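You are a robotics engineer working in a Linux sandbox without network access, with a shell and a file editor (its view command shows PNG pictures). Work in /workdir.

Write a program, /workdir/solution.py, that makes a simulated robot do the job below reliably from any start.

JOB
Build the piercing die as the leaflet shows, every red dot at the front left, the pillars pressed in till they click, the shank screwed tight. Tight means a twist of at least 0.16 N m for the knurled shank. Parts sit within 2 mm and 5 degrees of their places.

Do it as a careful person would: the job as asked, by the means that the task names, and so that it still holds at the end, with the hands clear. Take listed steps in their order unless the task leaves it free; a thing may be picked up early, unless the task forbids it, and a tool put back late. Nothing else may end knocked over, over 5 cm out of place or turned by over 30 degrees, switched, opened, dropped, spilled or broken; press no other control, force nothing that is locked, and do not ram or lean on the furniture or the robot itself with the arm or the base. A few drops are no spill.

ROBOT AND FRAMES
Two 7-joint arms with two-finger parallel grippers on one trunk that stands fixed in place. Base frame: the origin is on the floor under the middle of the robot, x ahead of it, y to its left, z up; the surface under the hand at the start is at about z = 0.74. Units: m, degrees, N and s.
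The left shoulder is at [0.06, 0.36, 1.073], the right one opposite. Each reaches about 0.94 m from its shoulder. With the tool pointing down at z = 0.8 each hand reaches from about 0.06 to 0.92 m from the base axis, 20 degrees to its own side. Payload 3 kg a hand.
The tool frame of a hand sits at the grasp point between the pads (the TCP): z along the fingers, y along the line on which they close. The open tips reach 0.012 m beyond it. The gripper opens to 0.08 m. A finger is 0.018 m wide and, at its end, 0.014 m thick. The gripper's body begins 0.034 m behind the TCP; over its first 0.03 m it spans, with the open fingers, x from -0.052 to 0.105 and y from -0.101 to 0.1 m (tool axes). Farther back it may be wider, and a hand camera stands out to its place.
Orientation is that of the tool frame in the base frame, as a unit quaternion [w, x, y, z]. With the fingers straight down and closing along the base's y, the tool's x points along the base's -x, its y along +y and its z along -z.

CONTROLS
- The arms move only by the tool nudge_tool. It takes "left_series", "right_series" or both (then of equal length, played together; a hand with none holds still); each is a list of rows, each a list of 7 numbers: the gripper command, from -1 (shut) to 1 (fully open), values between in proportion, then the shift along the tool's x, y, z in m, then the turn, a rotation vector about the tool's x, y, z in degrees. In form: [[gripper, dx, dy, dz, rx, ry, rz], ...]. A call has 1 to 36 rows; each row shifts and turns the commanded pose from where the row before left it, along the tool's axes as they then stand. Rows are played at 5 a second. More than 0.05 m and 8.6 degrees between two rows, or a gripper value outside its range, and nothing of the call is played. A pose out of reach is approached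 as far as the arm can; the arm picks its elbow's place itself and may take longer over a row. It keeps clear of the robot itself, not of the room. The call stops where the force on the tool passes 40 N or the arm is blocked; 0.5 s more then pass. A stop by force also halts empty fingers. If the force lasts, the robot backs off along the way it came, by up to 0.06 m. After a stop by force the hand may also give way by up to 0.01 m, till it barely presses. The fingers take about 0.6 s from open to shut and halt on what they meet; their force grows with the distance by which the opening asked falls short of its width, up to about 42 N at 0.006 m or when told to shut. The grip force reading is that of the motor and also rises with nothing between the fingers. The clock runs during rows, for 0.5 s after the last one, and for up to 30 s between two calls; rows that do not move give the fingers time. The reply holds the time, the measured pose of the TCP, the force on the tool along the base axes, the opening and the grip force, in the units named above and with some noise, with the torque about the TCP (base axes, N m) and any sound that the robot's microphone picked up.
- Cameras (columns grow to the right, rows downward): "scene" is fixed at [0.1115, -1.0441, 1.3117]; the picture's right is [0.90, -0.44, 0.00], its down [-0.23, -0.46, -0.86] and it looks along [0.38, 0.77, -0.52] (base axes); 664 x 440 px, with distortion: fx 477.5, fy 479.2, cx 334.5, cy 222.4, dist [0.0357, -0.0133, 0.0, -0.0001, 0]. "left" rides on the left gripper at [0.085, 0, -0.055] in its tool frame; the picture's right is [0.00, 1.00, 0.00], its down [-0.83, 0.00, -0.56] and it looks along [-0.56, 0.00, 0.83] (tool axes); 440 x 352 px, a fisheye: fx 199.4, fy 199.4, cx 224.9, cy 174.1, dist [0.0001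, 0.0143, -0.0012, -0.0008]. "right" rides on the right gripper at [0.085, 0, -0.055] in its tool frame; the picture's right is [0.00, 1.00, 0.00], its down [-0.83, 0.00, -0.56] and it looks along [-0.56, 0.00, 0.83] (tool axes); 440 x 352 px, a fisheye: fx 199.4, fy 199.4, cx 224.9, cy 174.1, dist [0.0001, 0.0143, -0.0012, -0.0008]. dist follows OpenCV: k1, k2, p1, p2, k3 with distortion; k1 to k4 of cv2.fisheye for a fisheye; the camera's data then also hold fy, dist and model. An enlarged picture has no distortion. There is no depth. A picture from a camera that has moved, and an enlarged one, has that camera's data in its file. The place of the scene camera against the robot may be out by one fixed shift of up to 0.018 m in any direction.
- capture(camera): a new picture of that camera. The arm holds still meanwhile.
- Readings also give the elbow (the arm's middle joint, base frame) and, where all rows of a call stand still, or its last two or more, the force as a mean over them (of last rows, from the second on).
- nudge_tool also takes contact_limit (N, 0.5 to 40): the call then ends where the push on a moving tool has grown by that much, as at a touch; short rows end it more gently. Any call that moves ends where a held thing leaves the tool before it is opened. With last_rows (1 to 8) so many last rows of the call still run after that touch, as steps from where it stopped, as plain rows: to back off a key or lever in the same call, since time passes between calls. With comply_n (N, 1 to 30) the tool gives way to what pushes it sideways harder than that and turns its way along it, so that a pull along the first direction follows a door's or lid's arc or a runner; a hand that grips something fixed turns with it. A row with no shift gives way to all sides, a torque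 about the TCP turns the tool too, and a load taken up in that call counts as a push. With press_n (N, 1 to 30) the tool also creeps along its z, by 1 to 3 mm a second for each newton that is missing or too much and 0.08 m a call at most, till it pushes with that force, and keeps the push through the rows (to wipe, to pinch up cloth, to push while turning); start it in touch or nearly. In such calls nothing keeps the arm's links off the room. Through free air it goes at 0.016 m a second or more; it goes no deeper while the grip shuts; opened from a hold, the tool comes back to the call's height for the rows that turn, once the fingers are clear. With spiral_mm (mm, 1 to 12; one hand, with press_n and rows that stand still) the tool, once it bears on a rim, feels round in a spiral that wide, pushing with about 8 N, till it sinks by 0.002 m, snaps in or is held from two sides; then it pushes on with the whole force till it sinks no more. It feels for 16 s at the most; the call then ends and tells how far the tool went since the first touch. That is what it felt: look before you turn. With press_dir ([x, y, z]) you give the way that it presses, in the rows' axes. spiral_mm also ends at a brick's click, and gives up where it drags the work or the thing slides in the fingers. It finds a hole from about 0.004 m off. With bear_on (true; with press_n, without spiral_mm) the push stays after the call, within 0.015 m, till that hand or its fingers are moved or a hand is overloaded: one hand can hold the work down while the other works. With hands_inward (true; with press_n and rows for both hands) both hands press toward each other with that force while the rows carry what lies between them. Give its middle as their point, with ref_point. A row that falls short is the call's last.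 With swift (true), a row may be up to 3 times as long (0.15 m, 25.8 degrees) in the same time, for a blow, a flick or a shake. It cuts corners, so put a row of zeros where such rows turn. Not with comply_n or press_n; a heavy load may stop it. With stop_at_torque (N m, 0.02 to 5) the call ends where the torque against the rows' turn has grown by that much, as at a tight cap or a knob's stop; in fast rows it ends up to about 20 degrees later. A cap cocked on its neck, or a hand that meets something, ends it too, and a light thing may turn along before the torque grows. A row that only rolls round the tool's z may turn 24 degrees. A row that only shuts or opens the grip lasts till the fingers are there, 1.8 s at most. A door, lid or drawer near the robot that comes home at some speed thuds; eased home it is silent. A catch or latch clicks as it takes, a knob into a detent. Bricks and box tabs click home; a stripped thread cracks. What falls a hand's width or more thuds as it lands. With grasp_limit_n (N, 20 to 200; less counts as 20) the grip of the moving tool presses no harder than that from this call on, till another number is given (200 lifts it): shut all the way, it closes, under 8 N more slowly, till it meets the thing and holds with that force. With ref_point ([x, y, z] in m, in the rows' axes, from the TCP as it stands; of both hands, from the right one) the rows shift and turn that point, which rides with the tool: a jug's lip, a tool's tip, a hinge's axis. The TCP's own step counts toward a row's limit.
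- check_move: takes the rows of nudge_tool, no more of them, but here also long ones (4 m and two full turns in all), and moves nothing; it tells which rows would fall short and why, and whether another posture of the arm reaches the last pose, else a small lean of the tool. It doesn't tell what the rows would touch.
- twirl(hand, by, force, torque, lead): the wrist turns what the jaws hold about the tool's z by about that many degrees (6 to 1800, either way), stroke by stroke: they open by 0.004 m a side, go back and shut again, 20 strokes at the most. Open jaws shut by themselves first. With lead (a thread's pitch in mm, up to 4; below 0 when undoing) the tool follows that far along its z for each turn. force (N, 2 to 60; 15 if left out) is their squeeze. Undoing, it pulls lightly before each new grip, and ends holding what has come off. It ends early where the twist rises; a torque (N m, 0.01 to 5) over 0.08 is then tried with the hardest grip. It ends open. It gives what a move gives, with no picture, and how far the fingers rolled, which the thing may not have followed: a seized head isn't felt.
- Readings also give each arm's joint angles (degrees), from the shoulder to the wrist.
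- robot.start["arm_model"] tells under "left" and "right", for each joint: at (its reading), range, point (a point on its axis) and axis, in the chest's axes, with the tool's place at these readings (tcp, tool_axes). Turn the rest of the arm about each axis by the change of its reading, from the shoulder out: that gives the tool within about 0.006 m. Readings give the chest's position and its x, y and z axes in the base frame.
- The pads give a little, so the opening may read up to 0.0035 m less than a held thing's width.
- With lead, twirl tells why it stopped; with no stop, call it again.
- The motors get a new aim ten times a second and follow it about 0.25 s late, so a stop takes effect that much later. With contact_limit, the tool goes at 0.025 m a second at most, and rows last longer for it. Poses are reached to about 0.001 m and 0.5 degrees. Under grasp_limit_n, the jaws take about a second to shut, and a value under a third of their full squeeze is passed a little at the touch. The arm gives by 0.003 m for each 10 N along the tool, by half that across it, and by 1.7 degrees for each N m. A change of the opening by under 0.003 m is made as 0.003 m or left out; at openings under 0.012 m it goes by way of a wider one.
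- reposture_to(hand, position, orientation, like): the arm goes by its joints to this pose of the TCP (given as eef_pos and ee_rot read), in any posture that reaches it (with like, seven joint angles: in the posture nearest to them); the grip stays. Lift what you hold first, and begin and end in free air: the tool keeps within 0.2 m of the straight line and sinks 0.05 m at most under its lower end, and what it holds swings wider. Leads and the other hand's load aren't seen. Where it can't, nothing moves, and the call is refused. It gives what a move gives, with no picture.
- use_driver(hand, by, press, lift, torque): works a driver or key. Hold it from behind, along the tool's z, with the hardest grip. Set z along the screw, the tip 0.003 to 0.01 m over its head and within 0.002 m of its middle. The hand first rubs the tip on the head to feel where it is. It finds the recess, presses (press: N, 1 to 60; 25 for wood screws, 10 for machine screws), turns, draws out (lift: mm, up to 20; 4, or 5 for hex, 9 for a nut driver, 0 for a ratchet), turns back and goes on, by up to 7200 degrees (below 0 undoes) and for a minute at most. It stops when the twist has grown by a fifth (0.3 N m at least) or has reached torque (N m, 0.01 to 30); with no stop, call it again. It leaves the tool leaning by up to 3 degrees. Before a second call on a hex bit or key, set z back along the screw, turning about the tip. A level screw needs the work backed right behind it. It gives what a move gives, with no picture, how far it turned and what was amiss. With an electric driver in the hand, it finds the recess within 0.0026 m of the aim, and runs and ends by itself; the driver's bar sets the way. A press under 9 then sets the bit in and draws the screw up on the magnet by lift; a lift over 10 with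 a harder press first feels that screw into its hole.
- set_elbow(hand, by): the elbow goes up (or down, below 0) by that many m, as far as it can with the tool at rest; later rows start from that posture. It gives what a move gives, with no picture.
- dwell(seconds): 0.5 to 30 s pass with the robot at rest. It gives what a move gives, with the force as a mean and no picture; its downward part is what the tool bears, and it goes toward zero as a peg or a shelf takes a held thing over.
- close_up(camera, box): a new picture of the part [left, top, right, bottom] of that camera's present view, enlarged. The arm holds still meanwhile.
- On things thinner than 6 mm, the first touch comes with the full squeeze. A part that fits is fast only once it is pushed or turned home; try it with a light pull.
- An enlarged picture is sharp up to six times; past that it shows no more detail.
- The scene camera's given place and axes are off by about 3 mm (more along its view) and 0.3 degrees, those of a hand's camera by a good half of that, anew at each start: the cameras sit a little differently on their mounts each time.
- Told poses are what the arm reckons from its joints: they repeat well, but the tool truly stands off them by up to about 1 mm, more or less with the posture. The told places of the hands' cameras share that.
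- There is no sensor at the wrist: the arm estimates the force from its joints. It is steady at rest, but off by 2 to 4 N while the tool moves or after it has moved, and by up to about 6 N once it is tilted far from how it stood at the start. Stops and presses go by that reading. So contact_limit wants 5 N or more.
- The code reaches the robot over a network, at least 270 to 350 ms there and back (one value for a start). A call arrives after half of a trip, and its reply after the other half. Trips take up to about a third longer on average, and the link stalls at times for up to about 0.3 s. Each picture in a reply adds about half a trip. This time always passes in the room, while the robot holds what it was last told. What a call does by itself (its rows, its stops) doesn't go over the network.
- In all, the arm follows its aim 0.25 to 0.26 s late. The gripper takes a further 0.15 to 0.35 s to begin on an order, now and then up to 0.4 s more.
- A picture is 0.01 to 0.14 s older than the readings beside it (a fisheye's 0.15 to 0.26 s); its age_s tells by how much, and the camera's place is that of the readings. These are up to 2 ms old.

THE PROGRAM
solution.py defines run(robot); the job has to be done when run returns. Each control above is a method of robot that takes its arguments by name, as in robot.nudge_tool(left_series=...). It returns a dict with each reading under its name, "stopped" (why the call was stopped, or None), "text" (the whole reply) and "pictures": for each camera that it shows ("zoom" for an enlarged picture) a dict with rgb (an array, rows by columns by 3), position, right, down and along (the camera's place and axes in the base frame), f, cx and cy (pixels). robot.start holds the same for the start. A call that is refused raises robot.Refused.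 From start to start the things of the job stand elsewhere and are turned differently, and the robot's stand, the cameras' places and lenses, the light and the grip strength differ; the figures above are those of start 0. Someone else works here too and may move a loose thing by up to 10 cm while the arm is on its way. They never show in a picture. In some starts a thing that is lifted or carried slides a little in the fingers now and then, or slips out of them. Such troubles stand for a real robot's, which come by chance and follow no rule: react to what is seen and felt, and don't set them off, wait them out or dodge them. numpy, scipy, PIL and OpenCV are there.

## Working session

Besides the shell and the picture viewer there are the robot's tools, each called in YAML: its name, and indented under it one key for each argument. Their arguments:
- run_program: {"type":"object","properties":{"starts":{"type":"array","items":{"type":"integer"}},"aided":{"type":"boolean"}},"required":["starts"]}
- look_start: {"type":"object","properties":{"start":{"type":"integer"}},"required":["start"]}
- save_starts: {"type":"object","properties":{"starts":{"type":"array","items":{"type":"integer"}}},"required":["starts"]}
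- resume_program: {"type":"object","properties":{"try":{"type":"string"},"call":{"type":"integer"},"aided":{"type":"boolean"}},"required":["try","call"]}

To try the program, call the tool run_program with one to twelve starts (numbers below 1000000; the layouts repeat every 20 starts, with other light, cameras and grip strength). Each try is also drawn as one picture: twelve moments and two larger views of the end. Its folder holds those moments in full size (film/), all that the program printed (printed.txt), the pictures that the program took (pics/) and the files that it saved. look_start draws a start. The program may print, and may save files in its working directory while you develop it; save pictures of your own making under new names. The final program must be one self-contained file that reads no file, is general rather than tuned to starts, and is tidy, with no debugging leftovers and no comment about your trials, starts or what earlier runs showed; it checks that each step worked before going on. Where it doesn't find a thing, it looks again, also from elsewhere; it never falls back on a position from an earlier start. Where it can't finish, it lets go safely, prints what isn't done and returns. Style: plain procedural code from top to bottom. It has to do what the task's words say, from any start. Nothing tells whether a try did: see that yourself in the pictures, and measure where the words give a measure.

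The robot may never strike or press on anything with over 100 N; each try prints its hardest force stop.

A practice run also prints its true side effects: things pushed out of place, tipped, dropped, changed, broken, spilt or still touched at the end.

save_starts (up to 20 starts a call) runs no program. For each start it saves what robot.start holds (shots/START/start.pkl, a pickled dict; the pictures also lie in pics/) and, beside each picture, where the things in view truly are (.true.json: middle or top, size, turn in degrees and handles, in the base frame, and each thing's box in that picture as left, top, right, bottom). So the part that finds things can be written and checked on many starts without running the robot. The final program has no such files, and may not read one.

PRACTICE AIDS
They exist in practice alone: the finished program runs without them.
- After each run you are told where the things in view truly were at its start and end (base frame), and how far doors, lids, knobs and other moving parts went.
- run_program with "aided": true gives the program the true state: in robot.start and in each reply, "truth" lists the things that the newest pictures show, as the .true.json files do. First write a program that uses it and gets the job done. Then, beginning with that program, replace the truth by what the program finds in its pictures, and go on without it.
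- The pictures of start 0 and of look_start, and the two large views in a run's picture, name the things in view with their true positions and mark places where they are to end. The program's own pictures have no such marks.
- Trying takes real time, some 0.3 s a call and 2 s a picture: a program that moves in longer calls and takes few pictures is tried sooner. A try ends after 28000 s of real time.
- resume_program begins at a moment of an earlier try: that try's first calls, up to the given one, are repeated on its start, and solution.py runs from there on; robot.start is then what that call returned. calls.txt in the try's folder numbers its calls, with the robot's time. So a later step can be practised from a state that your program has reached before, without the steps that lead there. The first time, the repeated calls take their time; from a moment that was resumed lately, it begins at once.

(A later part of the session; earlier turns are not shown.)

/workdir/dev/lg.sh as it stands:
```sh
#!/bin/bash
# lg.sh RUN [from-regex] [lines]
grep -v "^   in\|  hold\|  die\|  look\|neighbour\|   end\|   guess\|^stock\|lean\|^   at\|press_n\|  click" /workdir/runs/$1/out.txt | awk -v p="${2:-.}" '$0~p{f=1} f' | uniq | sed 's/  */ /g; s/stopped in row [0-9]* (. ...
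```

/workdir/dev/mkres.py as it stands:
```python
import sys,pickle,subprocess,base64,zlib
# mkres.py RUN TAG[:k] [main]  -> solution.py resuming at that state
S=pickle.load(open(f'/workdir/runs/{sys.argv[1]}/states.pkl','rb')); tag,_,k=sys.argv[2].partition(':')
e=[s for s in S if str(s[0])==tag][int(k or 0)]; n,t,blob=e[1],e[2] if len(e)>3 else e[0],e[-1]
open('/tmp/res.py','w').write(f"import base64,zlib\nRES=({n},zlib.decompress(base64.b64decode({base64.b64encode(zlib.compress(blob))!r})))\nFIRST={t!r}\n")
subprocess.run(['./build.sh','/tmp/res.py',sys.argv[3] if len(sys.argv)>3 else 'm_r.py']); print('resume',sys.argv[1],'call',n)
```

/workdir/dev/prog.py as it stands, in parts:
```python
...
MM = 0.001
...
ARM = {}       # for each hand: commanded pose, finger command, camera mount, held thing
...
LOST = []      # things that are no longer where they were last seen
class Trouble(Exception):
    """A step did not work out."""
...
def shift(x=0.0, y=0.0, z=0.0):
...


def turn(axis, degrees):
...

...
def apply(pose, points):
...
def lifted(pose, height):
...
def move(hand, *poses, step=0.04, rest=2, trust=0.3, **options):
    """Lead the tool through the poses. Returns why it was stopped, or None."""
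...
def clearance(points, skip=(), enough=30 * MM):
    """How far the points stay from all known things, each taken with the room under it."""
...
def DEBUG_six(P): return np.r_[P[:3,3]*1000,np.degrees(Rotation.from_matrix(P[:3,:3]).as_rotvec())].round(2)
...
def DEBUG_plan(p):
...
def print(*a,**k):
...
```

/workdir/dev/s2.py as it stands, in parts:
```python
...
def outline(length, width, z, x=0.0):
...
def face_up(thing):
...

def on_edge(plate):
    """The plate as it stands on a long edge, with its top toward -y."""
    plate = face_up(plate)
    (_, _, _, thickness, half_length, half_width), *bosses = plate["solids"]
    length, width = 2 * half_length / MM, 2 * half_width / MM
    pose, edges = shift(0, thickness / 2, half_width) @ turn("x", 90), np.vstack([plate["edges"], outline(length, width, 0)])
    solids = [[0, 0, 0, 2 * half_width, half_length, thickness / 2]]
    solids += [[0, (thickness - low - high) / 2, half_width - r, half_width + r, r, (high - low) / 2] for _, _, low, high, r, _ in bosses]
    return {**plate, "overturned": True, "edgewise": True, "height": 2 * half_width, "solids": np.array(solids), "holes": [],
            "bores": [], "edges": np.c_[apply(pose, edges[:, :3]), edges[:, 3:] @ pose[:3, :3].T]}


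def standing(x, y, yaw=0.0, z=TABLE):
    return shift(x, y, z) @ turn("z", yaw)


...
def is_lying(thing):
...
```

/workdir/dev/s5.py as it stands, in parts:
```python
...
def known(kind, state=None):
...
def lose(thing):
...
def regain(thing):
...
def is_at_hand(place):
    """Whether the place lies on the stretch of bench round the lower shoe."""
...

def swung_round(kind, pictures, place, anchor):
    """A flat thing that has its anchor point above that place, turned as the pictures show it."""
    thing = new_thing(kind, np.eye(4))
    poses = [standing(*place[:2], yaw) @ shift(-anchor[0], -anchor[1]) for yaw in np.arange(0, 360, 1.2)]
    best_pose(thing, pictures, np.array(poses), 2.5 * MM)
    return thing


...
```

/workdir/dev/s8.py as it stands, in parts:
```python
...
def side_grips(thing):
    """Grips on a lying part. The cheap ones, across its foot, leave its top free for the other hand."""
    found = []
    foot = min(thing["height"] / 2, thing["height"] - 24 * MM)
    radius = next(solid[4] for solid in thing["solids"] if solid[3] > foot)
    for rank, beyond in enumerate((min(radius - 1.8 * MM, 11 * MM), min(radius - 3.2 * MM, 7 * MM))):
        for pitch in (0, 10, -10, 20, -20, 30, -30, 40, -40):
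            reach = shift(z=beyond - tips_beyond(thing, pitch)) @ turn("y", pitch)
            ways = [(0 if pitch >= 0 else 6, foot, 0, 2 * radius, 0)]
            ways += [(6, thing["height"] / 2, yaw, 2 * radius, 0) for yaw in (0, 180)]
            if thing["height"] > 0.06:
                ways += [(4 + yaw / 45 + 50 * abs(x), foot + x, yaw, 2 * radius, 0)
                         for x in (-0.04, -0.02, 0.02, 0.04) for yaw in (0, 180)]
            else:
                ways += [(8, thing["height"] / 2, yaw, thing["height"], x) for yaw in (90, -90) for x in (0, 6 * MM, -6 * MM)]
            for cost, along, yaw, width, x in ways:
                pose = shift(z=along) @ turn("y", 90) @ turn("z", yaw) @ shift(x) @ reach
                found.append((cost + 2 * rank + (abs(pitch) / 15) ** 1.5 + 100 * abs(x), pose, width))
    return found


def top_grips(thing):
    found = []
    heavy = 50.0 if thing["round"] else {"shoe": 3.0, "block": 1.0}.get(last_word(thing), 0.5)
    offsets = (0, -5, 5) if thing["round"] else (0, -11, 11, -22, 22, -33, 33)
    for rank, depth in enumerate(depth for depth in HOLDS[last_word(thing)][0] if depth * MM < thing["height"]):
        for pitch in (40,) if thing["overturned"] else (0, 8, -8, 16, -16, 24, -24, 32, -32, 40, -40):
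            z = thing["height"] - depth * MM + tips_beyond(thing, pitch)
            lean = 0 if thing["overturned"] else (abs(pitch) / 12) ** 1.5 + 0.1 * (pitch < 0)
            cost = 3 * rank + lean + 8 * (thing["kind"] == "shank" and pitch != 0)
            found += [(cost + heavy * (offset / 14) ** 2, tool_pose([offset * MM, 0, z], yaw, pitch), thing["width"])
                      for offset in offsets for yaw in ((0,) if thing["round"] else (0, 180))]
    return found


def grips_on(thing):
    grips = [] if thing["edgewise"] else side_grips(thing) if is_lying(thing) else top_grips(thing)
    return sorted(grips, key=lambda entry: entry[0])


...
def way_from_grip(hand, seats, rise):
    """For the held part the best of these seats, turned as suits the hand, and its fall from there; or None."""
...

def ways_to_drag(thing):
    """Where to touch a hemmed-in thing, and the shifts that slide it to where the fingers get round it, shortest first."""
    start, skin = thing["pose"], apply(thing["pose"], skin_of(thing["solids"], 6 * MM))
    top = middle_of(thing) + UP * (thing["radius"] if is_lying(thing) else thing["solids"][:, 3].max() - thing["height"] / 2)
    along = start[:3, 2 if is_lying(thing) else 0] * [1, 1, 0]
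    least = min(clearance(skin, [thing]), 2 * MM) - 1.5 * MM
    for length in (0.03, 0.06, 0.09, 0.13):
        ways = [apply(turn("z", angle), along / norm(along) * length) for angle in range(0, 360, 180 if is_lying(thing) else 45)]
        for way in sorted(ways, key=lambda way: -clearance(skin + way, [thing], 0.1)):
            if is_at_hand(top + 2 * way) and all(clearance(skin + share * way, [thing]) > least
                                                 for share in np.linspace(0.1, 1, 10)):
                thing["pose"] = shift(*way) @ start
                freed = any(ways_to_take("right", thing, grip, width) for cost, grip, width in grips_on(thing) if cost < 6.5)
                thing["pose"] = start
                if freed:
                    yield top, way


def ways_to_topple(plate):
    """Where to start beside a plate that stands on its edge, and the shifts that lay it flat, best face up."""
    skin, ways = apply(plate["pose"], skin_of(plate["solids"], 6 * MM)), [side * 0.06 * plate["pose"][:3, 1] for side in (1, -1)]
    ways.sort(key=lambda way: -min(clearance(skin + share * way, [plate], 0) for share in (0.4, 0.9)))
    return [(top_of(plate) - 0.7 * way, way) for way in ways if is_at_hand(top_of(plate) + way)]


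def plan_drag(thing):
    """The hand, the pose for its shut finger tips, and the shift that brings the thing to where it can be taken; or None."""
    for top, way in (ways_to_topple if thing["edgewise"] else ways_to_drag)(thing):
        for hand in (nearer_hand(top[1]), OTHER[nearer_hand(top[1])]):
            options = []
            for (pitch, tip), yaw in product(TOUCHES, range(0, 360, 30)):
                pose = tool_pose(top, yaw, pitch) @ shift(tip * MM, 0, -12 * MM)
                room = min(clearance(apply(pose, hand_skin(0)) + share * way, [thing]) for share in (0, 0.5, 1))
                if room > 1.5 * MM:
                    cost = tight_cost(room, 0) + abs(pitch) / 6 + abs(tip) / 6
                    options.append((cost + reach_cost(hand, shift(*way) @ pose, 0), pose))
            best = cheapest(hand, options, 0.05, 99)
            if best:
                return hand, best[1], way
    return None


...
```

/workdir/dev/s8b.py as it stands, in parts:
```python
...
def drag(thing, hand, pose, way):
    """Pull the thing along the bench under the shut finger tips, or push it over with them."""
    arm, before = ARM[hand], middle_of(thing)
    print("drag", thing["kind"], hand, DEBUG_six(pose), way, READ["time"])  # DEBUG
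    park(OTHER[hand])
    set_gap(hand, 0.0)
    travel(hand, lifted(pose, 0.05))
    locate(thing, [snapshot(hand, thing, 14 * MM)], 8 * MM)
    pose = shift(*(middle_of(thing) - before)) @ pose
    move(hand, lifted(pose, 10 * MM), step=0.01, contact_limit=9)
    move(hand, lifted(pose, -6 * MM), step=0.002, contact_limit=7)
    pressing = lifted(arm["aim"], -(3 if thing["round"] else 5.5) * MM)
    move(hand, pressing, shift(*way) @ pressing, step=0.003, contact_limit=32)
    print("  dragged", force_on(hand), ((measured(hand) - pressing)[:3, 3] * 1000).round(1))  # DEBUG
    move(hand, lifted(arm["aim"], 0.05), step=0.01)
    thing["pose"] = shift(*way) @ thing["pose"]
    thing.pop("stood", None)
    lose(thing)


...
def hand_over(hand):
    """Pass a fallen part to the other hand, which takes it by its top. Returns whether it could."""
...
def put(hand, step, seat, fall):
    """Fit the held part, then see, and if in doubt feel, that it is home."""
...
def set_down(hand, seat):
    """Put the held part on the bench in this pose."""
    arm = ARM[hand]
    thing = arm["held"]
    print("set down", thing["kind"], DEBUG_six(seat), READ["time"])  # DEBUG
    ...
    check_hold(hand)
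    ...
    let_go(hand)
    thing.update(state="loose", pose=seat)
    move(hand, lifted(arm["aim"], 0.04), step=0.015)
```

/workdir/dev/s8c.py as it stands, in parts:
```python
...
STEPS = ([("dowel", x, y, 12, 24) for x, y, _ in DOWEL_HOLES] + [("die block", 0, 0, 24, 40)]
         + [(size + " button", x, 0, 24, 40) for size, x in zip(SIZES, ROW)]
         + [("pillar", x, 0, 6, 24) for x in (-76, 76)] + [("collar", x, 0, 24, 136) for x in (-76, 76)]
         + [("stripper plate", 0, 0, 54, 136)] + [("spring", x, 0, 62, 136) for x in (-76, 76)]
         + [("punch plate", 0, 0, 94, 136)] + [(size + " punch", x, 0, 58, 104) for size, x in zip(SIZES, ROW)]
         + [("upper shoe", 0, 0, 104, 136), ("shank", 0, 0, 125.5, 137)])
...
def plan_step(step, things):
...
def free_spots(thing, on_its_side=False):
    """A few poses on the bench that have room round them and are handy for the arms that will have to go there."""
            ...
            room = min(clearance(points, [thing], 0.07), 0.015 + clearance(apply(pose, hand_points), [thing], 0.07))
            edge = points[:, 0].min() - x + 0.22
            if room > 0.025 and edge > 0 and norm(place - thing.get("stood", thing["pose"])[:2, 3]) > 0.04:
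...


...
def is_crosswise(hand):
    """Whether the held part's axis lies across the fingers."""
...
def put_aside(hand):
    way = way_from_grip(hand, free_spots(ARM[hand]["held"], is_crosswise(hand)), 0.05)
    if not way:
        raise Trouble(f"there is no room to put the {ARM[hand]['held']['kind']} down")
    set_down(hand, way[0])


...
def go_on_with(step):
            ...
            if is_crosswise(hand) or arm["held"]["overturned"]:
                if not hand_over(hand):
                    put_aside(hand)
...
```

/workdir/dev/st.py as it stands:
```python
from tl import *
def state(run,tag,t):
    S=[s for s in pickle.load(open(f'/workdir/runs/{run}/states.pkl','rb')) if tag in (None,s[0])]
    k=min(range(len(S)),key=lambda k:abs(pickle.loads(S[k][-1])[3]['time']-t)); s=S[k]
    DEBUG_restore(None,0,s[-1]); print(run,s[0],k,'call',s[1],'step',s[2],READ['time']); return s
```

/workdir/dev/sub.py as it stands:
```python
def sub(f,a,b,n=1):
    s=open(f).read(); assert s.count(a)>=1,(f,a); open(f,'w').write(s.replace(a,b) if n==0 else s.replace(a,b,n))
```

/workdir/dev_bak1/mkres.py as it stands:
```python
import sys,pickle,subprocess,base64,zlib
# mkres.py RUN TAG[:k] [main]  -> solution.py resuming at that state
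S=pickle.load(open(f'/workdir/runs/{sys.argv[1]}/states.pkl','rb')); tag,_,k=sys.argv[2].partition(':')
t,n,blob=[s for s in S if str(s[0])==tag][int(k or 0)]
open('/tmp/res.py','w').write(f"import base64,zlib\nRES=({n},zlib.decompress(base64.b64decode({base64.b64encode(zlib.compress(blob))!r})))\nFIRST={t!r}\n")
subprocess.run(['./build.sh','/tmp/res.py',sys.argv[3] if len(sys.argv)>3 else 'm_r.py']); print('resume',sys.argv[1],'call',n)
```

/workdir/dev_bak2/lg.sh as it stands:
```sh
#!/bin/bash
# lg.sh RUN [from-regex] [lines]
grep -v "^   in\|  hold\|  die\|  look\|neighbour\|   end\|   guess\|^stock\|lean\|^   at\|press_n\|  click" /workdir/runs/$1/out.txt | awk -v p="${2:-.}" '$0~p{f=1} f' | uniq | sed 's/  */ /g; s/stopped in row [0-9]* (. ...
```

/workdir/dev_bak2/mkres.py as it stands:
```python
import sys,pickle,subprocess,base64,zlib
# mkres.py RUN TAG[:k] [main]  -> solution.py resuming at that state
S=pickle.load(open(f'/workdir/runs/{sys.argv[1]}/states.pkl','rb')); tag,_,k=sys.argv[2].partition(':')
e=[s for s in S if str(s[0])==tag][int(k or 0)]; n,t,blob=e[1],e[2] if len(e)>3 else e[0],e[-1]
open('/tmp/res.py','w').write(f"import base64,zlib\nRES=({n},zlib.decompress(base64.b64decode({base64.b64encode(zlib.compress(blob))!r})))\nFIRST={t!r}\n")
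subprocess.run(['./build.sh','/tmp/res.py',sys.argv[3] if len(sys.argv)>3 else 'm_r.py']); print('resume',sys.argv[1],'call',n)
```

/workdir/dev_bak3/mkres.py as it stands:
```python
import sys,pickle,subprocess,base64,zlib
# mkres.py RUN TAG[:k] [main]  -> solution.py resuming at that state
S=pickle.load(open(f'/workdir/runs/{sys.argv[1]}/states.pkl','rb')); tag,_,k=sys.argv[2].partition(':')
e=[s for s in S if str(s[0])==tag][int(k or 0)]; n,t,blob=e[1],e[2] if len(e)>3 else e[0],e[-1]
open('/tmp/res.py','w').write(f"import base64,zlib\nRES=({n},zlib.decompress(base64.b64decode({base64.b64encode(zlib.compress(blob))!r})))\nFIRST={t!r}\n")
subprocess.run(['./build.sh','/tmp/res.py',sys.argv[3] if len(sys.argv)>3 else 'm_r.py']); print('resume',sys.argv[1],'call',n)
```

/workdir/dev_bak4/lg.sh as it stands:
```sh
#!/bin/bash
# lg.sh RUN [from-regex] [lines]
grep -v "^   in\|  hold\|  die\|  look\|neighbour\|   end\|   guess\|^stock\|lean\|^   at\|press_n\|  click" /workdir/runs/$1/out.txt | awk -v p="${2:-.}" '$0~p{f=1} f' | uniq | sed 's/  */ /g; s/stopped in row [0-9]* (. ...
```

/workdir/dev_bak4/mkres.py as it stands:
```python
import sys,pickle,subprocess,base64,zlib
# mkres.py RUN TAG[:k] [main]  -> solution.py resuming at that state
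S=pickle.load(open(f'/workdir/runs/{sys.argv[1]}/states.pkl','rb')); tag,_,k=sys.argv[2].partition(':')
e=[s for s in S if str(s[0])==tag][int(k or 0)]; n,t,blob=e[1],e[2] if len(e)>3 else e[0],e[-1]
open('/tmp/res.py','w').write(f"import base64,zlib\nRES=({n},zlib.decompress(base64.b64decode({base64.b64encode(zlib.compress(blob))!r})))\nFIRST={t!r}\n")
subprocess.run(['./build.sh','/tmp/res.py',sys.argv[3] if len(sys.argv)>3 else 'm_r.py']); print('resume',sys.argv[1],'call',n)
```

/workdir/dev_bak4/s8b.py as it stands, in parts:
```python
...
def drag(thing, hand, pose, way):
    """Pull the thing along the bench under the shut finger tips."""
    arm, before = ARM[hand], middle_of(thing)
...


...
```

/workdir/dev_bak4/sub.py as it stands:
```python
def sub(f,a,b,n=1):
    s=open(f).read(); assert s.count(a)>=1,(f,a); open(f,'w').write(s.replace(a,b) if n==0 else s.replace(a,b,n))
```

View /tmp/a.png

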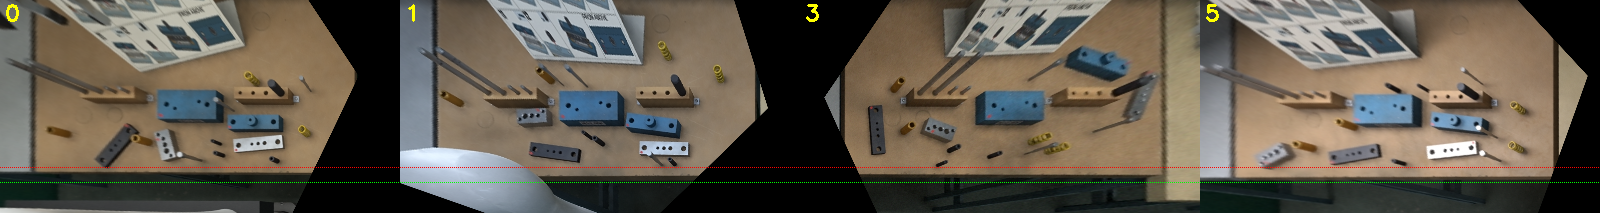

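```bash
cd /workdir/dev; cp -r ../dev ../dev_bak5 2>/dev/null; python3 - <<'E'
from sub import sub
import re
s=open('s2.py').read()
a=s.index('def on_edge'); b=s.index('def standing')
s=s[:a]+'''def on_edge(plate):
    """The plate as it stands on a long edge, with its top toward -y."""
    plate = face_up(plate)
    thickness, half = plate["solids"][:, 3].max(), plate["width"] / 2
    pose = shift(0, thickness / 2, half) @ turn("x", 90)
    edges = np.vstack([plate["edges"], outline(2 * plate["radius"] / MM, 2 * half / MM, 0)])
    solids = [[0, (thickness - low - high) / 2, half - (b or a), half + (b or a), a, (high - low) / 2]
              for _, _, low, high, a, b in plate["solids"]]
    return {**plate, "overturned": True, "edgewise": True, "height": 2 * half, "width": thickness, "holes": [], "bores": [],
            "solids": np.array(solids), "edges": np.c_[apply(pose, edges[:, :3]), edges[:, 3:] @ pose[:3, :3].T]}


'''+s[b:]
open('s2.py','w').write(s)
s=open('s8.py').read()
a=s.index('def ways_to_topple'); b=s.index('def plan_drag')
s=s[:a]+s[b:]
open('s8.py','w').write(s)
sub('s8.py','(ways_to_topple if thing["edgewise"] else ways_to_drag)(thing)','ways_to_drag(thing)')
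sub('s8.py','''    grips = [] if thing["edgewise"] else side_grips(thing) if is_lying(thing) else top_grips(thing)
    return sorted(grips, key=lambda entry: entry[0])''','''    return sorted(side_grips(thing) if is_lying(thing) else top_grips(thing), key=lambda entry: entry[0])''')
sub('s8.py','''    found = []
    heavy = 50.0''','''    found, slanted = [], thing["overturned"] and not thing["edgewise"]
    heavy = 50.0''')
sub('s8.py','for pitch in (40,) if thing["overturned"] else','for pitch in (40,) if slanted else')
sub('s8.py','lean = 0 if thing["overturned"] else','lean = 0 if slanted else')
sub('s8.py','''            if is_at_hand(top + 2 * way) and all(clearance(skin + share * way, [thing]) > least
                                                 for share in np.linspace(0.1, 1, 10)):''','''            safe = from_the_edge(skin + way) >= min(from_the_edge(skin), 0)
            if safe and all(clearance(skin + share * way, [thing]) > least for share in np.linspace(0.1, 1, 10)):''')
sub('s5.py','''def swung_round(''','''def from_the_edge(points):
    """How far the points keep inside the stretch of bench where a thing may be put."""
    dx, dy = (points[:, :2] - known("lower shoe")[0]["pose"][:2, 3]).T
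    return min(dx.min() + 0.22, 0.61 - np.abs(dy).max())


def swung_round(''')
sub('s8c.py','edge = points[:, 0].min() - x + 0.22','edge = from_the_edge(points)')
sub('s8c.py','''    way = way_from_grip(hand, free_spots(ARM[hand]["held"], is_crosswise(hand)), 0.05)
    if not way:
        raise Trouble(f"there is no room to put the {ARM[hand]['held']['kind']} down")''','''    """Put the held part on a free spot; a plate that is held on its edge leaning, so that it comes to lie flat."""
    thing = ARM[hand]["held"]
    lean = shift(z=thing["width"] / 4) @ turn("x", -30) if thing["edgewise"] else np.eye(4)
    way = way_from_grip(hand, [spot @ lean for spot in free_spots(thing, is_crosswise(hand))], 0.05)
    if not way:
        raise Trouble(f"there is no room to put the {thing['kind']} down")''')
sub('s8c.py','if not hand_over(hand):','if arm["held"]["edgewise"] or not hand_over(hand):')
sub('s8b.py','''    thing.update(state="loose", pose=seat)
    move(hand, lifted(arm["aim"], 0.04), step=0.015)''','''    thing.update(state="loose", pose=seat)
    if thing["edgewise"]:
        move(hand, arm["aim"] @ shift(z=-0.03), step=0.005)
        lose(thing)
    move(hand, lifted(arm["aim"], 0.04), step=0.015)''')
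sub('s8b.py','"""Pull the thing along the bench under the shut finger tips, or push it over with them."""','"""Pull the thing along the bench under the shut finger tips."""')
E
grep -n "solids\"\]\[0" s*.py; ./build.sh; cat > t.py <<'E'
from st import *
s=state('037_start510','search',3255)
t=LOST[0]; print(t['kind'],DEBUG_six(t['pose']))
t.update(on_edge(t)); t['pose']=standing(0.50976,-0.35649,121.19); regain(t)
p=plan_step(STEPS[-2],[t]); print(DEBUG_plan(p))
h=p['hand']; ARM[h].update(held=t,grip=inv(p['grip']),width=p['width']); t['state']='held'; t['stood']=t['pose']
lean = shift(z=t["width"] / 4) @ turn("x", -30)
sp=free_spots(t); print([DEBUG_six(x) for x in sp])
w=way_from_grip(h,[x@lean for x in sp],0.05); print(w and (DEBUG_six(w[0]),w[1]))
E
python3 t.py
```

```text
s7b.py:118:    foot = ring(0.85 * thing["solids"][0, 4] / MM, 0)[::4, :3]
s7b.py:121:             for x, y, radius in other.get("bores", []) if radius * MM > thing["solids"][0, 4]]
s7b.py:158:    anchor = np.array([0, 0, thing["solids"][0, 2:4].mean()]) if thing["overturned"] else thing["dot"]
037_start510 search 1 call 1300 step 17 3227.2
upper shoe [ 458.13 -387.81  740.21    0.      0.    121.11]
right cost 6.7 grip [11.  0. 46.] pitch 16 yaw 121 gap 50 t=3227 pic 0
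[array([ 533.41, -539.5 ,  740.  ,    0.  ,    0.  ,  -90.  ]), array([ 513.41, -599.5 ,  740.  ,    0.  ,    0.  ,  -90.  ]), array([513.41,  90.5 , 740.  ,   0.  ,   0.  , -90.  ]), array([ 513.41, -659.5 ,  740.  ,    0.  ,    0.  ,  -90.  ]), array([513.41,  30.5 , 740.  ,   0.  ,   0.  , -90.  ]), array([473.41, -89.5 , 740.  ,   0.  ,   0.  , -90.  ])]
(array([ 513.41, -659.5 ,  748.  ,  -23.51,   23.51,  -87.75]), 0.0)
```

```bash
cd /workdir/dev; python3 mkres.py 036_start510 search:21
```

```text
resume 036_start510 call 1280
```

resume_program:
  try: "036_start510"
  call: 1280

```text
start 510: the program ran to its end; ended at 3677 s after 162 calls; force stops 1, the hardest at 40 N; side effects: none; picture: runs/038_start510/film.png
truly, at the start (base frame, m): dowel middle [0.665, 0.013, 0.775], turned -90.0 degrees; stop collar middle [0.551, 0.164, 0.755], turned -78.0 degrees; pillar spring middle [0.573, -0.791, 0.756], turned -131.0 degrees; dowel middle [0.665, -0.033, 0.775], turned -90.0 degrees; stop collar middle [0.615, 0.102, 0.755], turned 30.0 degrees; pillar spring middle [0.419, -0.571, 0.756], turned -145.0 degrees; small die button middle [0.538, -0.338, 0.753], turned -4.0 degrees; small punch middle [0.565, -0.606, 0.768], turned 128.0 degrees; medium die button middle [0.53, -0.187, 0.753], turned -127.0 degrees; medium punch middle [0.542, -0.265, 0.768], turned 30.0 degrees; large die button middle [0.726, -0.236, 0.753], turned -150.0 degrees; large punch middle [0.763, -0.284, 0.768], turned 32.0 degrees; die block middle [0.591, -0.038, 0.748], turned 107.0 degrees; stripper plate middle [0.483, 0.008, 0.744], turned -83.0 degrees; punch plate middle [0.444, -0.349, 0.745], turned -73.0 degrees; upper die shoe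 middle [0.562, -0.477, 0.756], turned -79.0 degrees
truly, at the end (base frame, m): stop collar middle [0.625, -0.164, 0.779], turned -109.0 degrees; pillar spring middle [0.625, -0.165, 0.818], turned -70.0 degrees; stop collar middle [0.625, -0.316, 0.779], turned 31.0 degrees; pillar spring middle [0.625, -0.316, 0.818], turned 6.0 degrees; small punch middle [0.626, -0.216, 0.825], turned -156.0 degrees; medium punch middle [0.625, -0.24, 0.825], turned -34.0 degrees; large punch middle [0.625, -0.265, 0.826], turned -65.0 degrees; die block middle [0.625, -0.24, 0.772], turned -89.0 degrees; stripper plate middle [0.625, -0.24, 0.798], turned -90.0 degrees; punch plate middle [0.625, -0.24, 0.839], turned -90.0 degrees; upper die shoe middle [0.625, -0.24, 0.86], turned -90.0 degrees; guide pillar middle [0.625, -0.164, 0.811], turned -119.0 degrees; guide pillar middle [0.625, -0.316, 0.811], turned -36.0 degrees; knurled shank middle [0.625, -0.24, 0.892], turned -59.0 degrees
Trying again, as the upper shoe slipped out of the right hand.
Done 3668.2
```

```bash
cd /workdir/dev; ./lg.sh 038_start510 | head -80; grep -n "stopped\|force" ../runs/038_start510/moves.txt | head
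```

```text
 inspect [ 501. -348. 772.] [0.11 0.18] 3203.2
 inspect [ 466. -281. 762.] [0.15] 3270.3
 inspect [ 508. -350. 772.] [0.12 0.56] 3296.7
 search upper shoe 0.56 [ 514.35 -353.37 740. 0. 0. 121.09] over edge
take upper shoe right cost 9.0 grip [11. 0. 46.9] pitch 32 yaw 121 gap 50 t=3297 pic 19
set down upper shoe [ 513.41 -659.5 748. -23.51 23.51 -87.75] 3323.8
 3328.1 right {} err [ -9. 275.1 22.5] [ 72.7 -56.4 -151.4] F [1.3, 0.3, -6.8] w 0.0217 q [-62 26 59 139 -71 46 -29]  F passed its limit at 40 N ( {}
Trying again, as the upper shoe slipped out of the right hand.
 reposture right [-39. -30. -0. 144. -0. 66. -39.] [-37. -30. -1. 144. -1. 66. -38.] [ 1.18 0.16 -0.47 -0.11 -0.11 -0.11] 3343.5 None
 inspect [ 532. -397. 772.] [0.13 0.52] 3356.5
 search upper shoe 0.52 [ 536.07 -396.18 740. 0. 0. 85.77] over edge
take upper shoe right cost 0.2 grip [ 0. 0. 44.] pitch -0 yaw -94 gap 50 t=3356 pic 27
set down upper shoe [473.41 -89.5 748. -23.51 23.51 -87.75] 3375.9
 3394.0 right {'contact_limit': 7} err [-0.2 0.2 2.6] [-0.3 -0.1 -0.1] F [0.9, 1.0, -5.5] w 0.0331 q [-11 44 40 112 -15 61 -52]  F changed by as much 
 inspect [ 535. -176. 762.] [0.59] 3443.0
 search upper shoe 0.59 [514.06 -88.46 740. 0. 0. 90.23] 
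take upper shoe right cost 0.8 grip [ 0. 0. 20.] pitch -0 yaw 90 gap 72 t=3443 pic 36
 dot [ True True] [ 0.31 -0.23]
put ('upper shoe', 0, 0, 104, 136) right -90 0.0 3469.1 39
 after upper shoe 0.6 [0.04 0.08 0.31]
take shank right cost 0.1 grip [ 0. 0. 36.] pitch -0 yaw -15 gap 48 t=3511 pic 45
put ('shank', 0, 0, 125.5, 137) right 15 0.0 3528.0 48
 twirl : 0.0 | stops so far: 1, the hardest at 40 N | fingers rolled: 1000.0 | strokes: 7 [ 624.41 -239.43 903.69] [0.3 0.1 0.3]
 twirl : 0.0 | stops so far: 1, the hardest at 40 N | fingers rolled: 424.0 | strokes: 5 | stopped: the twist at the wrist rose to the torque asked fo
 after shank 0.62 [-0.02 -0.01 -0.36]
Done 3668.2
35:3328.1 right {} err [ -9.  275.1  22.5] [  72.7  -56.4 -151.4] F [1.3, 0.3, -6.8] T [-0.04, 0.24, -0.12] w 0.0217 q [-62  26  59 139 -71  46 -29] stopped in row 12 (right hand): F passed its limit at 40 N ( {}
50:3394.0 right {'contact_limit': 7} err [-0.2  0.2  2.6] [-0.3 -0.1 -0.1] F [0.9, 1.0, -5.5] T [-0.07, 0.19, -0.17] w 0.0331 q [-11  44  40 112 -15  61 -52] stopped in row 13 (right hand): F changed by as much as was  {}
```

View /workdir/runs/038_start510/film.png

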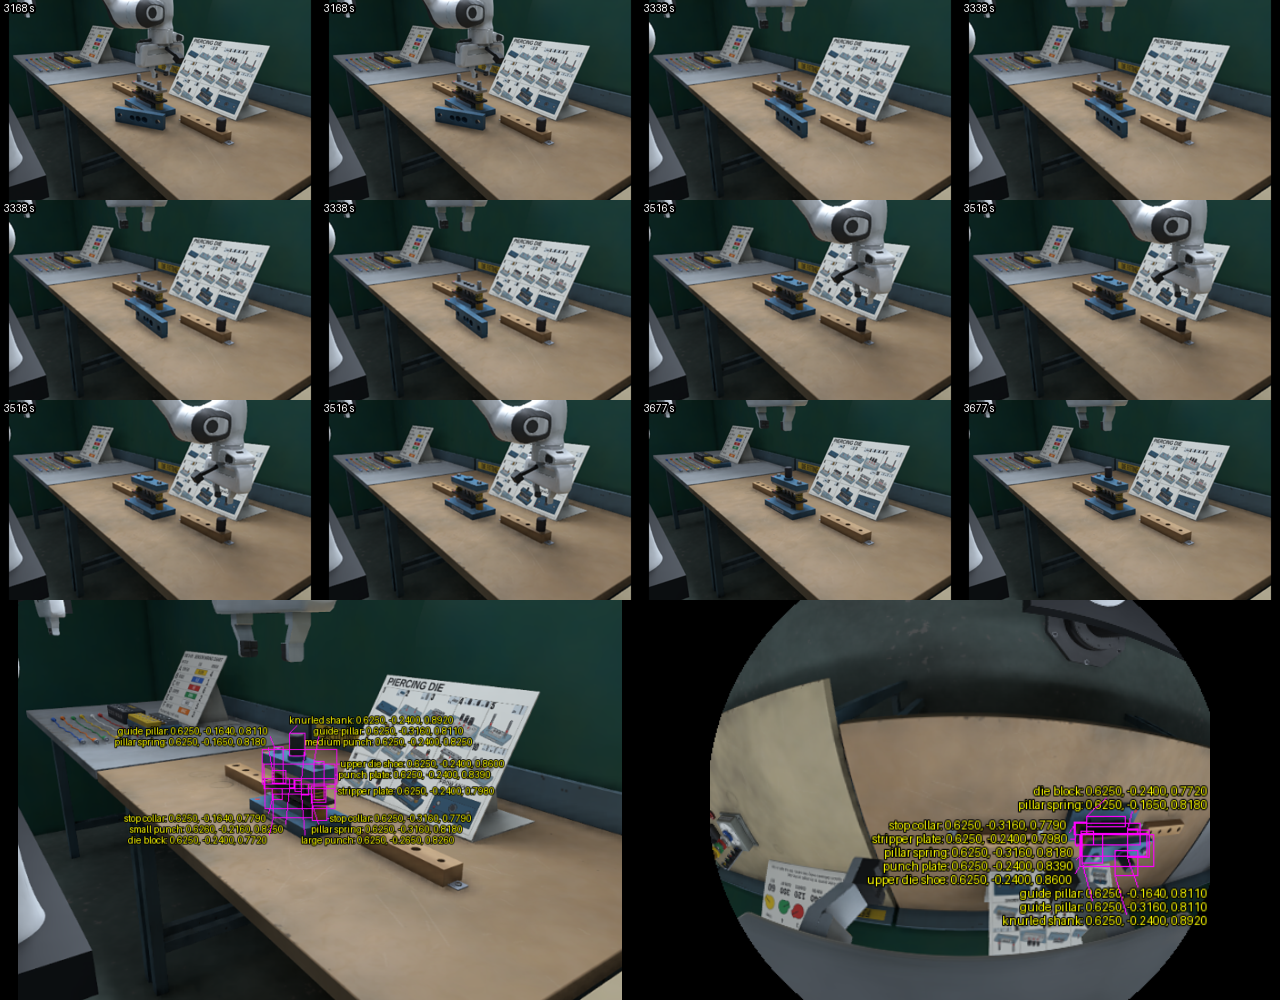

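```bash
cd /workdir/dev; python3 - <<'E'
from sub import sub
sub('s8.py','offsets = (0, -5, 5) if thing["round"] else (0, -11, 11, -22, 22, -33, 33)','offsets = (0, -5, 5) if thing["round"] else (0,) if thing["edgewise"] else (0, -11, 11, -22, 22, -33, 33)')
E
python3 mkres.py 036_start512 search:7
```

```text
resume 036_start512 call 879
```

resume_program:
  try: "036_start512"
  call: 879

```text
start 512: the program ran to its end; ended at 2144 s after 78 calls; force stops 0; side effects: none; picture: runs/039_start512/film.png
truly, at the start (base frame, m): dowel middle [0.715, 0.063, 0.775], turned -90.0 degrees; stop collar middle [0.642, -0.021, 0.755], turned -122.0 degrees; pillar spring middle [0.808, -0.643, 0.756], turned -130.0 degrees; dowel middle [0.715, 0.017, 0.775], turned -90.0 degrees; stop collar middle [0.816, 0.203, 0.755], turned 84.0 degrees; pillar spring middle [0.564, -0.27, 0.756], turned -148.0 degrees; small die button middle [0.469, -0.114, 0.753], turned -137.0 degrees; small punch middle [0.833, -0.238, 0.768], turned 8.0 degrees; medium die button middle [0.48, -0.324, 0.753], turned 54.0 degrees; medium punch middle [0.593, -0.22, 0.768], turned -89.0 degrees; large die button middle [0.794, -0.03, 0.753], turned 161.0 degrees; large punch middle [0.787, -0.466, 0.768], turned 118.0 degrees; die block middle [0.561, -0.121, 0.748], turned 102.0 degrees; stripper plate middle [0.669, 0.328, 0.744], turned -167.0 degrees; punch plate middle [0.519, -0.469, 0.745], turned -99.0 degrees; upper die shoe middle [0.613, -0.574, 0.756], turned -97.0 degrees
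truly, at the end (base frame, m): dowel middle [0.686, -0.236, 0.766], turned -119.0 degrees; stop collar middle [0.675, -0.114, 0.779], turned -167.0 degrees; pillar spring middle [0.675, -0.267, 0.818], turned -99.0 degrees; dowel middle [0.66, -0.146, 0.766], turned 126.0 degrees; stop collar middle [0.675, -0.266, 0.779], turned -97.0 degrees; pillar spring middle [0.675, -0.115, 0.818], turned -163.0 degrees; small die button middle [0.675, -0.166, 0.777], turned -168.0 degrees; small punch middle [0.675, -0.166, 0.825], turned 21.0 degrees; medium punch middle [0.675, -0.19, 0.825], turned 1.0 degrees; large die button middle [0.675, -0.215, 0.777], turned -108.0 degrees; large punch middle [0.675, -0.215, 0.825], turned -124.0 degrees; die block middle [0.675, -0.19, 0.772], turned -90.0 degrees; stripper plate middle [0.675, -0.19, 0.798], turned -90.0 degrees; punch plate middle [0.675, -0.19, 0.839], turned -90.0 degrees; upper die shoe middle [0.675, -0.19, 0.86], turned -90.0 degrees; guide pillar middle [0.675, -0.114, 0.811], turned -89.0 degrees
Done 2134.7
```

```bash
cd /workdir/dev; ./lg.sh 039_start512 | head -40; python3 mkres.py 036_start514 search:8
```

```text
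 inspect [ 716. -551. 784.] [0.02] 1857.2
 inspect [ 622. -396. 755.] [0.54] 1893.4
 search shank 0.54 [ 626.5 -394.17 790.8 -179.39 -6.22 -1.78] 
take shank right cost 9.1 grip [-3.9 0. 26. ] pitch -60 yaw -131 gap 48 t=1893 pic 8
 1916.5 right {'contact_limit': 9} err [-0.1 -0.2 1.1] [-0.2 -0.3 -0.2] F [-1.5, -0.5, -0.2] w 0.0487 q [-53 48 39 122 90 34 17]  F changed by as much
hand over right [576.39 70. 840. -80.06 114.33 33.16] [ -0. 0. 48. -155.88 -90. 0. ] 1920.5
 reposture left [ -1. 25. 3. 107. 66. 92. -74.] [ -0. 25. 3. 107. 66. 92. -74.] [-0.25 -0.46 0.01 0.16 0.11 0.14] 1937.0 None
set down shank [ 506.39 -101.39 740. 0. 0. 75. ] 1956.4
take shank right cost 0.0 grip [ 0. 0. 36.] pitch -0 yaw 30 gap 48 t=1970 pic 14
 reposture left [-39. -30. -0. 144. -0. 66. -39.] [-37. -30. -1. 144. -1. 66. -38.] [ 0.39 0.06 -0.3 0.11 0.23 0.11] 1980.4 None
put ('shank', 0, 0, 125.5, 137) right 15 0.0 1996.7 17
 twirl : 0.0 | fingers rolled: 990.0 | strokes: 7 [ 676.47 -191.17 903.91] [ 0.4 -1.2 0.6]
 twirl : 0.1 | fingers rolled: 425.0 | strokes: 5 | stopped: the twist at the wrist rose to the torque asked for [ 676.37 -190.87 903.01] [-0.1 0.1 0.
 after shank 0.46 [ 0.38 0.19 -0.38]
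Done 2134.7
resume 036_start514 call 850
```

View /workdir/runs/039_start512/film.png

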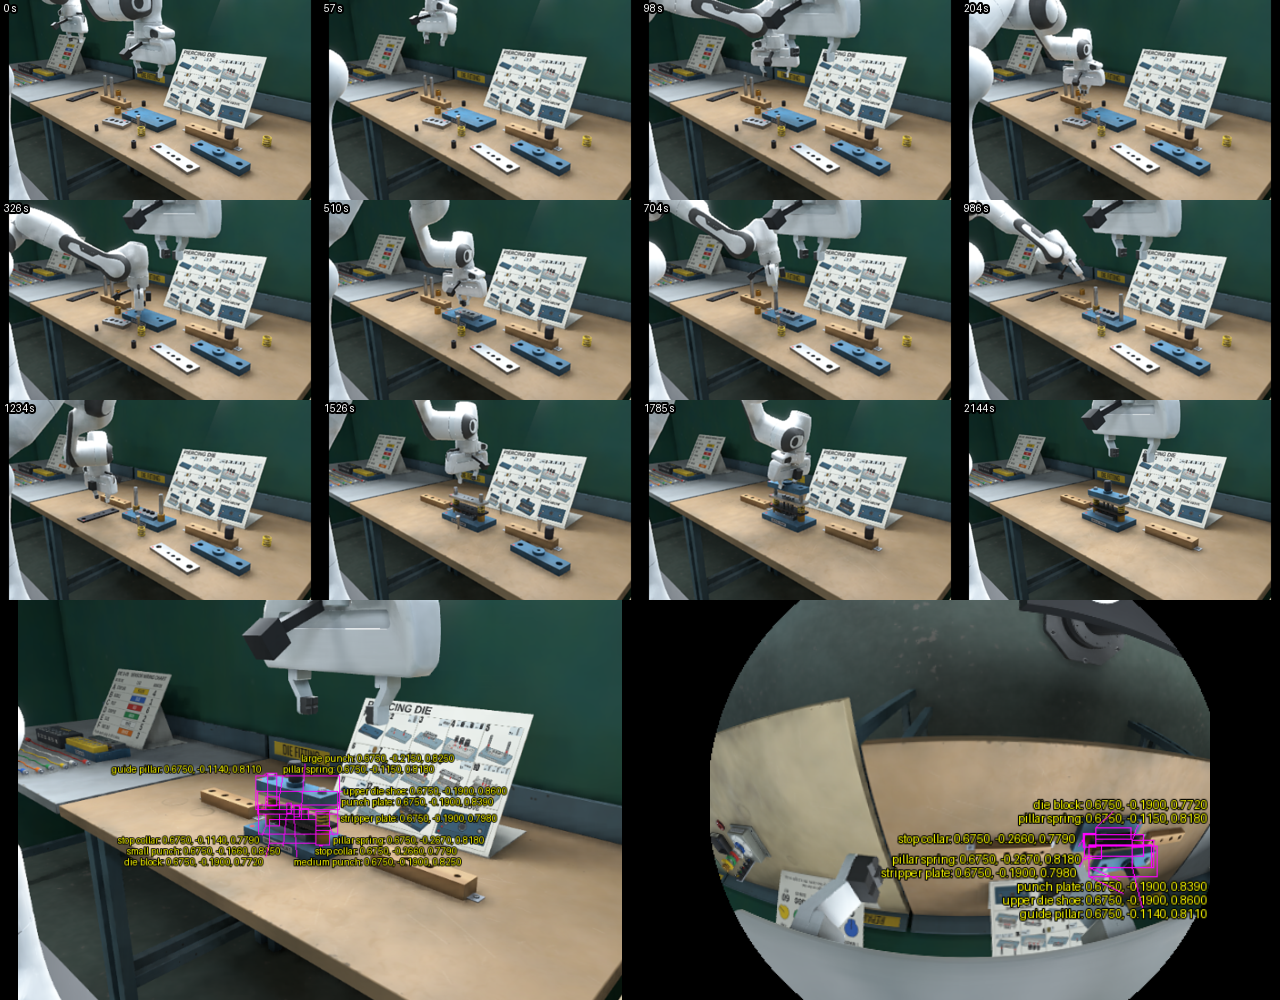

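resume_program:
  try: "036_start514"
  call: 850

```text
start 514: the program ran to its end; ended at 2661 s after 295 calls; force stops 0; side effects: none; picture: runs/040_start514/film.png
truly, at the start (base frame, m): dowel middle [0.665, 0.113, 0.775], turned -90.0 degrees; stop collar middle [0.446, 0.276, 0.755], turned 57.0 degrees; pillar spring middle [0.449, -0.456, 0.756], turned -84.0 degrees; dowel middle [0.665, 0.067, 0.775], turned -90.0 degrees; stop collar middle [0.586, 0.234, 0.755], turned -60.0 degrees; pillar spring middle [0.488, -0.549, 0.756], turned 98.0 degrees; small die button middle [0.744, -0.066, 0.753], turned -139.0 degrees; small punch middle [0.664, -0.587, 0.768], turned -134.0 degrees; medium die button middle [0.494, -0.449, 0.753], turned -173.0 degrees; medium punch middle [0.711, -0.557, 0.768], turned 138.0 degrees; large die button middle [0.418, -0.331, 0.753], turned 0.0 degrees; large punch middle [0.596, -0.572, 0.768], turned 34.0 degrees; die block middle [0.568, 0.127, 0.748], turned -76.0 degrees; stripper plate middle [0.459, 0.087, 0.744], turned 89.0 degrees; punch plate middle [0.486, -0.281, 0.745], turned -92.0 degrees; upper die shoe middle [0.576, -0.393, 0.756], turned -101.0 degrees
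truly, at the end (base frame, m): dowel middle [0.636, -0.186, 0.766], turned -15.0 degrees; stop collar middle [0.625, -0.064, 0.779], turned 26.0 degrees; pillar spring middle [0.625, -0.217, 0.818], turned -54.0 degrees; dowel middle [0.61, -0.096, 0.766], turned -91.0 degrees; stop collar middle [0.625, -0.216, 0.779], turned -87.0 degrees; pillar spring middle [0.624, -0.065, 0.818], turned 159.0 degrees; small die button middle [0.625, -0.117, 0.777], turned -108.0 degrees; small punch middle [0.626, -0.116, 0.826], turned -2.0 degrees; medium punch middle [0.626, -0.14, 0.826], turned -125.0 degrees; large die button middle [0.625, -0.165, 0.777], turned 92.0 degrees; large punch middle [0.626, -0.165, 0.826], turned 134.0 degrees; die block middle [0.625, -0.14, 0.772], turned -90.0 degrees; stripper plate middle [0.625, -0.14, 0.798], turned -90.0 degrees; punch plate middle [0.625, -0.14, 0.839], turned -90.0 degrees; upper die shoe middle [0.625, -0.14, 0.86], turned -90.0 degrees; guide pillar middle [0.625, -0.216, 0.811], turned -121.0 degrees
Done 2651.5
```

```bash
cd /workdir/dev; ./lg.sh 040_start514 | head -24; cat final.sh; ./final.sh; wc -l ../solution.py; python3 -m pyflakes ../solution.py 2>&1 | head; grep -n "DEBUG\|open(" ../solution.py; awk 'length>124{print FILENAME": "FNR": "length}' ../solution.py | wc -l; for f in s1 s2 s3 s3b s4 s5 s6 s7 s7b s8 s8b s8c; do grep -v "# DEBUG" $f.py | awk -v f=$f 'length>120{print f": "length": "$0}'; done
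```

```text
 inspect [ 691. -550. 748.] [0.64] 1810.5
 search small punch 0.64 [ 720.43 -533.31 743.01 103.66 27.83 -115.59] 
take medium punch right cost 0.0 grip [ 0. 0. 50.] pitch -0 yaw -15 gap 36 t=1810 pic 5
 size [0.21, 0.76, 0.09]
 size [0.23, 0.95, 0.15]
set down medium punch [ 494.02 -109.7 740. -0. -0. 30. ] 1856.2
drag small punch right [ 696.34 -547.25 766.04 -173.87 46.59 0. ] [0.026 0.015 0. ] 1876.4
 1909.0 right {'contact_limit': 7} err [0.2 0.3 4.1] [-0. 0. -0.2] F [-1.9, 1.1, 1.2] w 0.0 q [ -40 50 27 96 -32 41 -148]  F changed by as much as was
 dragged [-0.9 -3.8 13.8] [27.3 13.9 6.6]
 inspect [ 690. -549. 748.] [0.66] 1931.0
 search small punch 0.66 [ 720.04 -532.68 743.01 103.91 27.49 -115.86] 
drag small punch right [ 695.85 -546.45 766.04 -173.87 46.59 0. ] [0.0261 0.0148 0. ] 1931.0
 1970.7 right {'contact_limit': 7} err [-0.2 -0.1 4.9] [ 0.3 0.2 -0.1] F [-2.0, -0.5, 4.9] w 0.0 q [ -40 50 26 97 -31 40 -148]  F changed by as much a
 dragged [-0.3 -3.5 14.1] [27.7 14.2 6.5]
 inspect [ 690. -549. 748.] [0.65] 1992.7
 search small punch 0.65 [ 720.05 -532.59 743.01 103.8 27.65 -115.74] 
drag small punch right [ 695.9 -546.44 766.04 -173.87 46.59 0. ] [0.026 0.0149 0. ] 1992.7
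 2031.8 right {'contact_limit': 7} err [ 0.5 -0.1 3.8] [ 0.1 -0. 0.1] F [-1.0, -0.3, 0.9] w 0.0 q [ -39 50 25 97 -30 40 -149]  F changed by as much as
 dragged [ 1.4 -2.8 14.6] [28.7 13.3 7.9]
 inspect [ 690. -549. 748.] [0.66] 2054.3
 search small punch 0.66 [ 720.44 -532.97 743.01 104.1 27.23 -116.08] 
drag small punch right [ 696.17 -546.6 766.04 -173.87 46.59 0. ] [0.0262 0.0147 0. ] 2054.3
 2094.0 right {'contact_limit': 7} err [-0.3 -0.7 4.5] [ 0.1 -0.4 0. ] F [-1.5, 0.6, 2.0] w 0.0 q [ -38 50 24 97 -29 40 -150]  F changed by as much as
 dragged [-0.8 -2.8 10.2] [27.8 14.1 5.8]
#!/bin/bash
# stripped final build -> /workdir/solution.py
cd /workdir/dev
python3 - <<'P'
import glob,re
s="\n\n".join(open(f).read().strip("\n")+"\n" for f in sorted(f for f in glob.glob('s[0-9]*.py'))+['m_f.py'])
s="\n".join(l for l in s.split("\n") if not l.endswith("# DEBUG"))
s=re.sub(r"\n{4,}","\n\n\n",s)
assert "DEBUG" not in s
open('/workdir/solution.py','w').write(s)
P
python3 -m pyflakes /workdir/solution.py 2>/dev/null; python3 -c "import ast;ast.parse(open('/workdir/solution.py').read())"; wc /workdir/solution.py
  2311  14424 111281 /workdir/solution.py
2311 ../solution.py
python3.13: No module named pyflakes
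16
s2: 124:     return {**plate, "overturned": True, "edgewise": True, "height": 2 * half, "width": thickness, "holes": [], "bores": [],
s5: 127:             total -= ((found[..., 0] * (dx * dx - dy * dy) + found[..., 1] * 2 * dx * dy) / (dx * dx + dy * dy + 1e-12)).sum(1)
s5: 123:     _, _, stats, middles = cv2.connectedComponentsWithStats(((red - green > 0.1) & (blue - green > 0.03)).astype(np.uint8))
s5: 123:         return [[swung_round("rack", pictures, top_of(thing), (75 * MM, 0))] for thing in known("shank") + known("pillar")]
s6: 123:         while values[2] < 1.25 and room_for(hand, from_polar(hand, values), TABLE + TALLEST_LOOSE * (not loaded)) < wanted:
s7: 121:     LOST.extend(new_thing(kind, known("lower shoe")[0]["pose"]) for kind in missing() if kind not in ("rack", "leaflet"))
s7b: 125:     """The pixels where the thing may show, each with its doubtfulness: stray red dots, or patches of its colour and size."""
s7b: 121:     back, front = (terrain((middles[:, None] + side * steps[:, None] * along).reshape(-1, 3), thing["radius"] - 2.5 * MM)
s7b: 122:     """The likeliest poses of a round thing that stands near a place, maybe on its head, or has sunk into a hole there."""
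s7b: 126:     scores = [pose_near(form, pictures, place) if former is None else rate_poses(form, pictures, [former], [2, 2, 0, 0, 0, 0])
s7b: 127:         strays = [(doubt + norm(place - last), place, form) for form in forms for doubt, place in stray_places(form, pictures)]
s8: 126:                 ways += [(8, thing["height"] / 2, yaw, thing["height"], x) for yaw in (90, -90) for x in (0, 6 * MM, -6 * MM)]
s8: 126:     failures = sum(norm((pose - old)[:2, 3]) < 0.02 and norm(rotation_between(pose, old)) < 35 for old in ARM[hand]["failed"])
s8: 122:     """Options of cost, tool pose, gap and the thing's frame. With a skew the closing fingers swing a lying part round."""
s8: 125:             if points[:, 2].min() > TABLE + 0.5 * MM and clearance(points, [t for t in THINGS if t is not thing]) > 2.5 * MM:
s8: 121:                 cost = tight_cost(room, 5 * MM - slack) + 0.2 * np.sqrt(fall) + 0.002 * abs(polar(hand, frame @ grip)[5])
s8: 121:     """The best way to take the thing so that it can be put at one of the seats, or None. A fallen part needs no seat."""
s8: 123:     """Where to touch a hemmed-in thing, and the shifts that slide it to where the fingers get round it, shortest first."""
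s8: 125:     top = middle_of(thing) + UP * (thing["radius"] if is_lying(thing) else thing["solids"][:, 3].max() - thing["height"] / 2)
s8: 129:         ways = [apply(turn("z", angle), along / norm(along) * length) for angle in range(0, 360, 180 if is_lying(thing) else 45)]
s8: 125:                 freed = any(ways_to_take("right", thing, grip, width) for cost, grip, width in grips_on(thing) if cost < 6.5)
s8: 125:     """The hand, the pose for its shut finger tips, and the shift that brings the thing to where it can be taken; or None."""
s8: 121:     """The grips on the held part's top that this hand's fingers leave free, each with its cost, in this tool's frame."""
s8: 127:         groups = [[(0, arm["grip"] @ tool_pose([0, 0, thing["height"] + (12 - depth) * MM], yaw)) for yaw in range(0, 360, 20)]
s8: 136:             grips = [(cost, pose) for cost, pose in group if distance_to(hand_solids(arm["width"]), apply(pose, skin)).min() > 2.5 * MM]
s8b: 122:     light = np.where(in_sight(picture, points, thing), colours_at(picture, points)[:, 1], np.nan).reshape(len(angles), -1)
s8b: 125:     rise = next((rise for rise in np.arange(0.016, 0.06, 0.004) if room_for(hand, lifted(arm["aim"], rise)) > 12 * MM), 0.06)
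s8b: 124:     guides = [thing for thing in THINGS if thing["state"] == "fitted" and (thing["kind"] == "pillar" or not thing["round"])]
s8b: 121:     best_pose(thing, pictures, np.array([lifted(seat, z) for z in np.arange(-6 * MM, entry + 4 * MM, 0.5 * MM)]), 1 * MM)
s8c: 130:     gaps = [(distance_to(thing["solids"], apply(inv(thing["pose"]) @ other["pose"], skin_of(other["solids"], 0.02))).min(), other)
s8c: 127:             way = arm["held"]["kind"] == step[0] and arm["misses"] < 2 and way_from_grip(hand, [seat_of(step)], rise_for(step))
```

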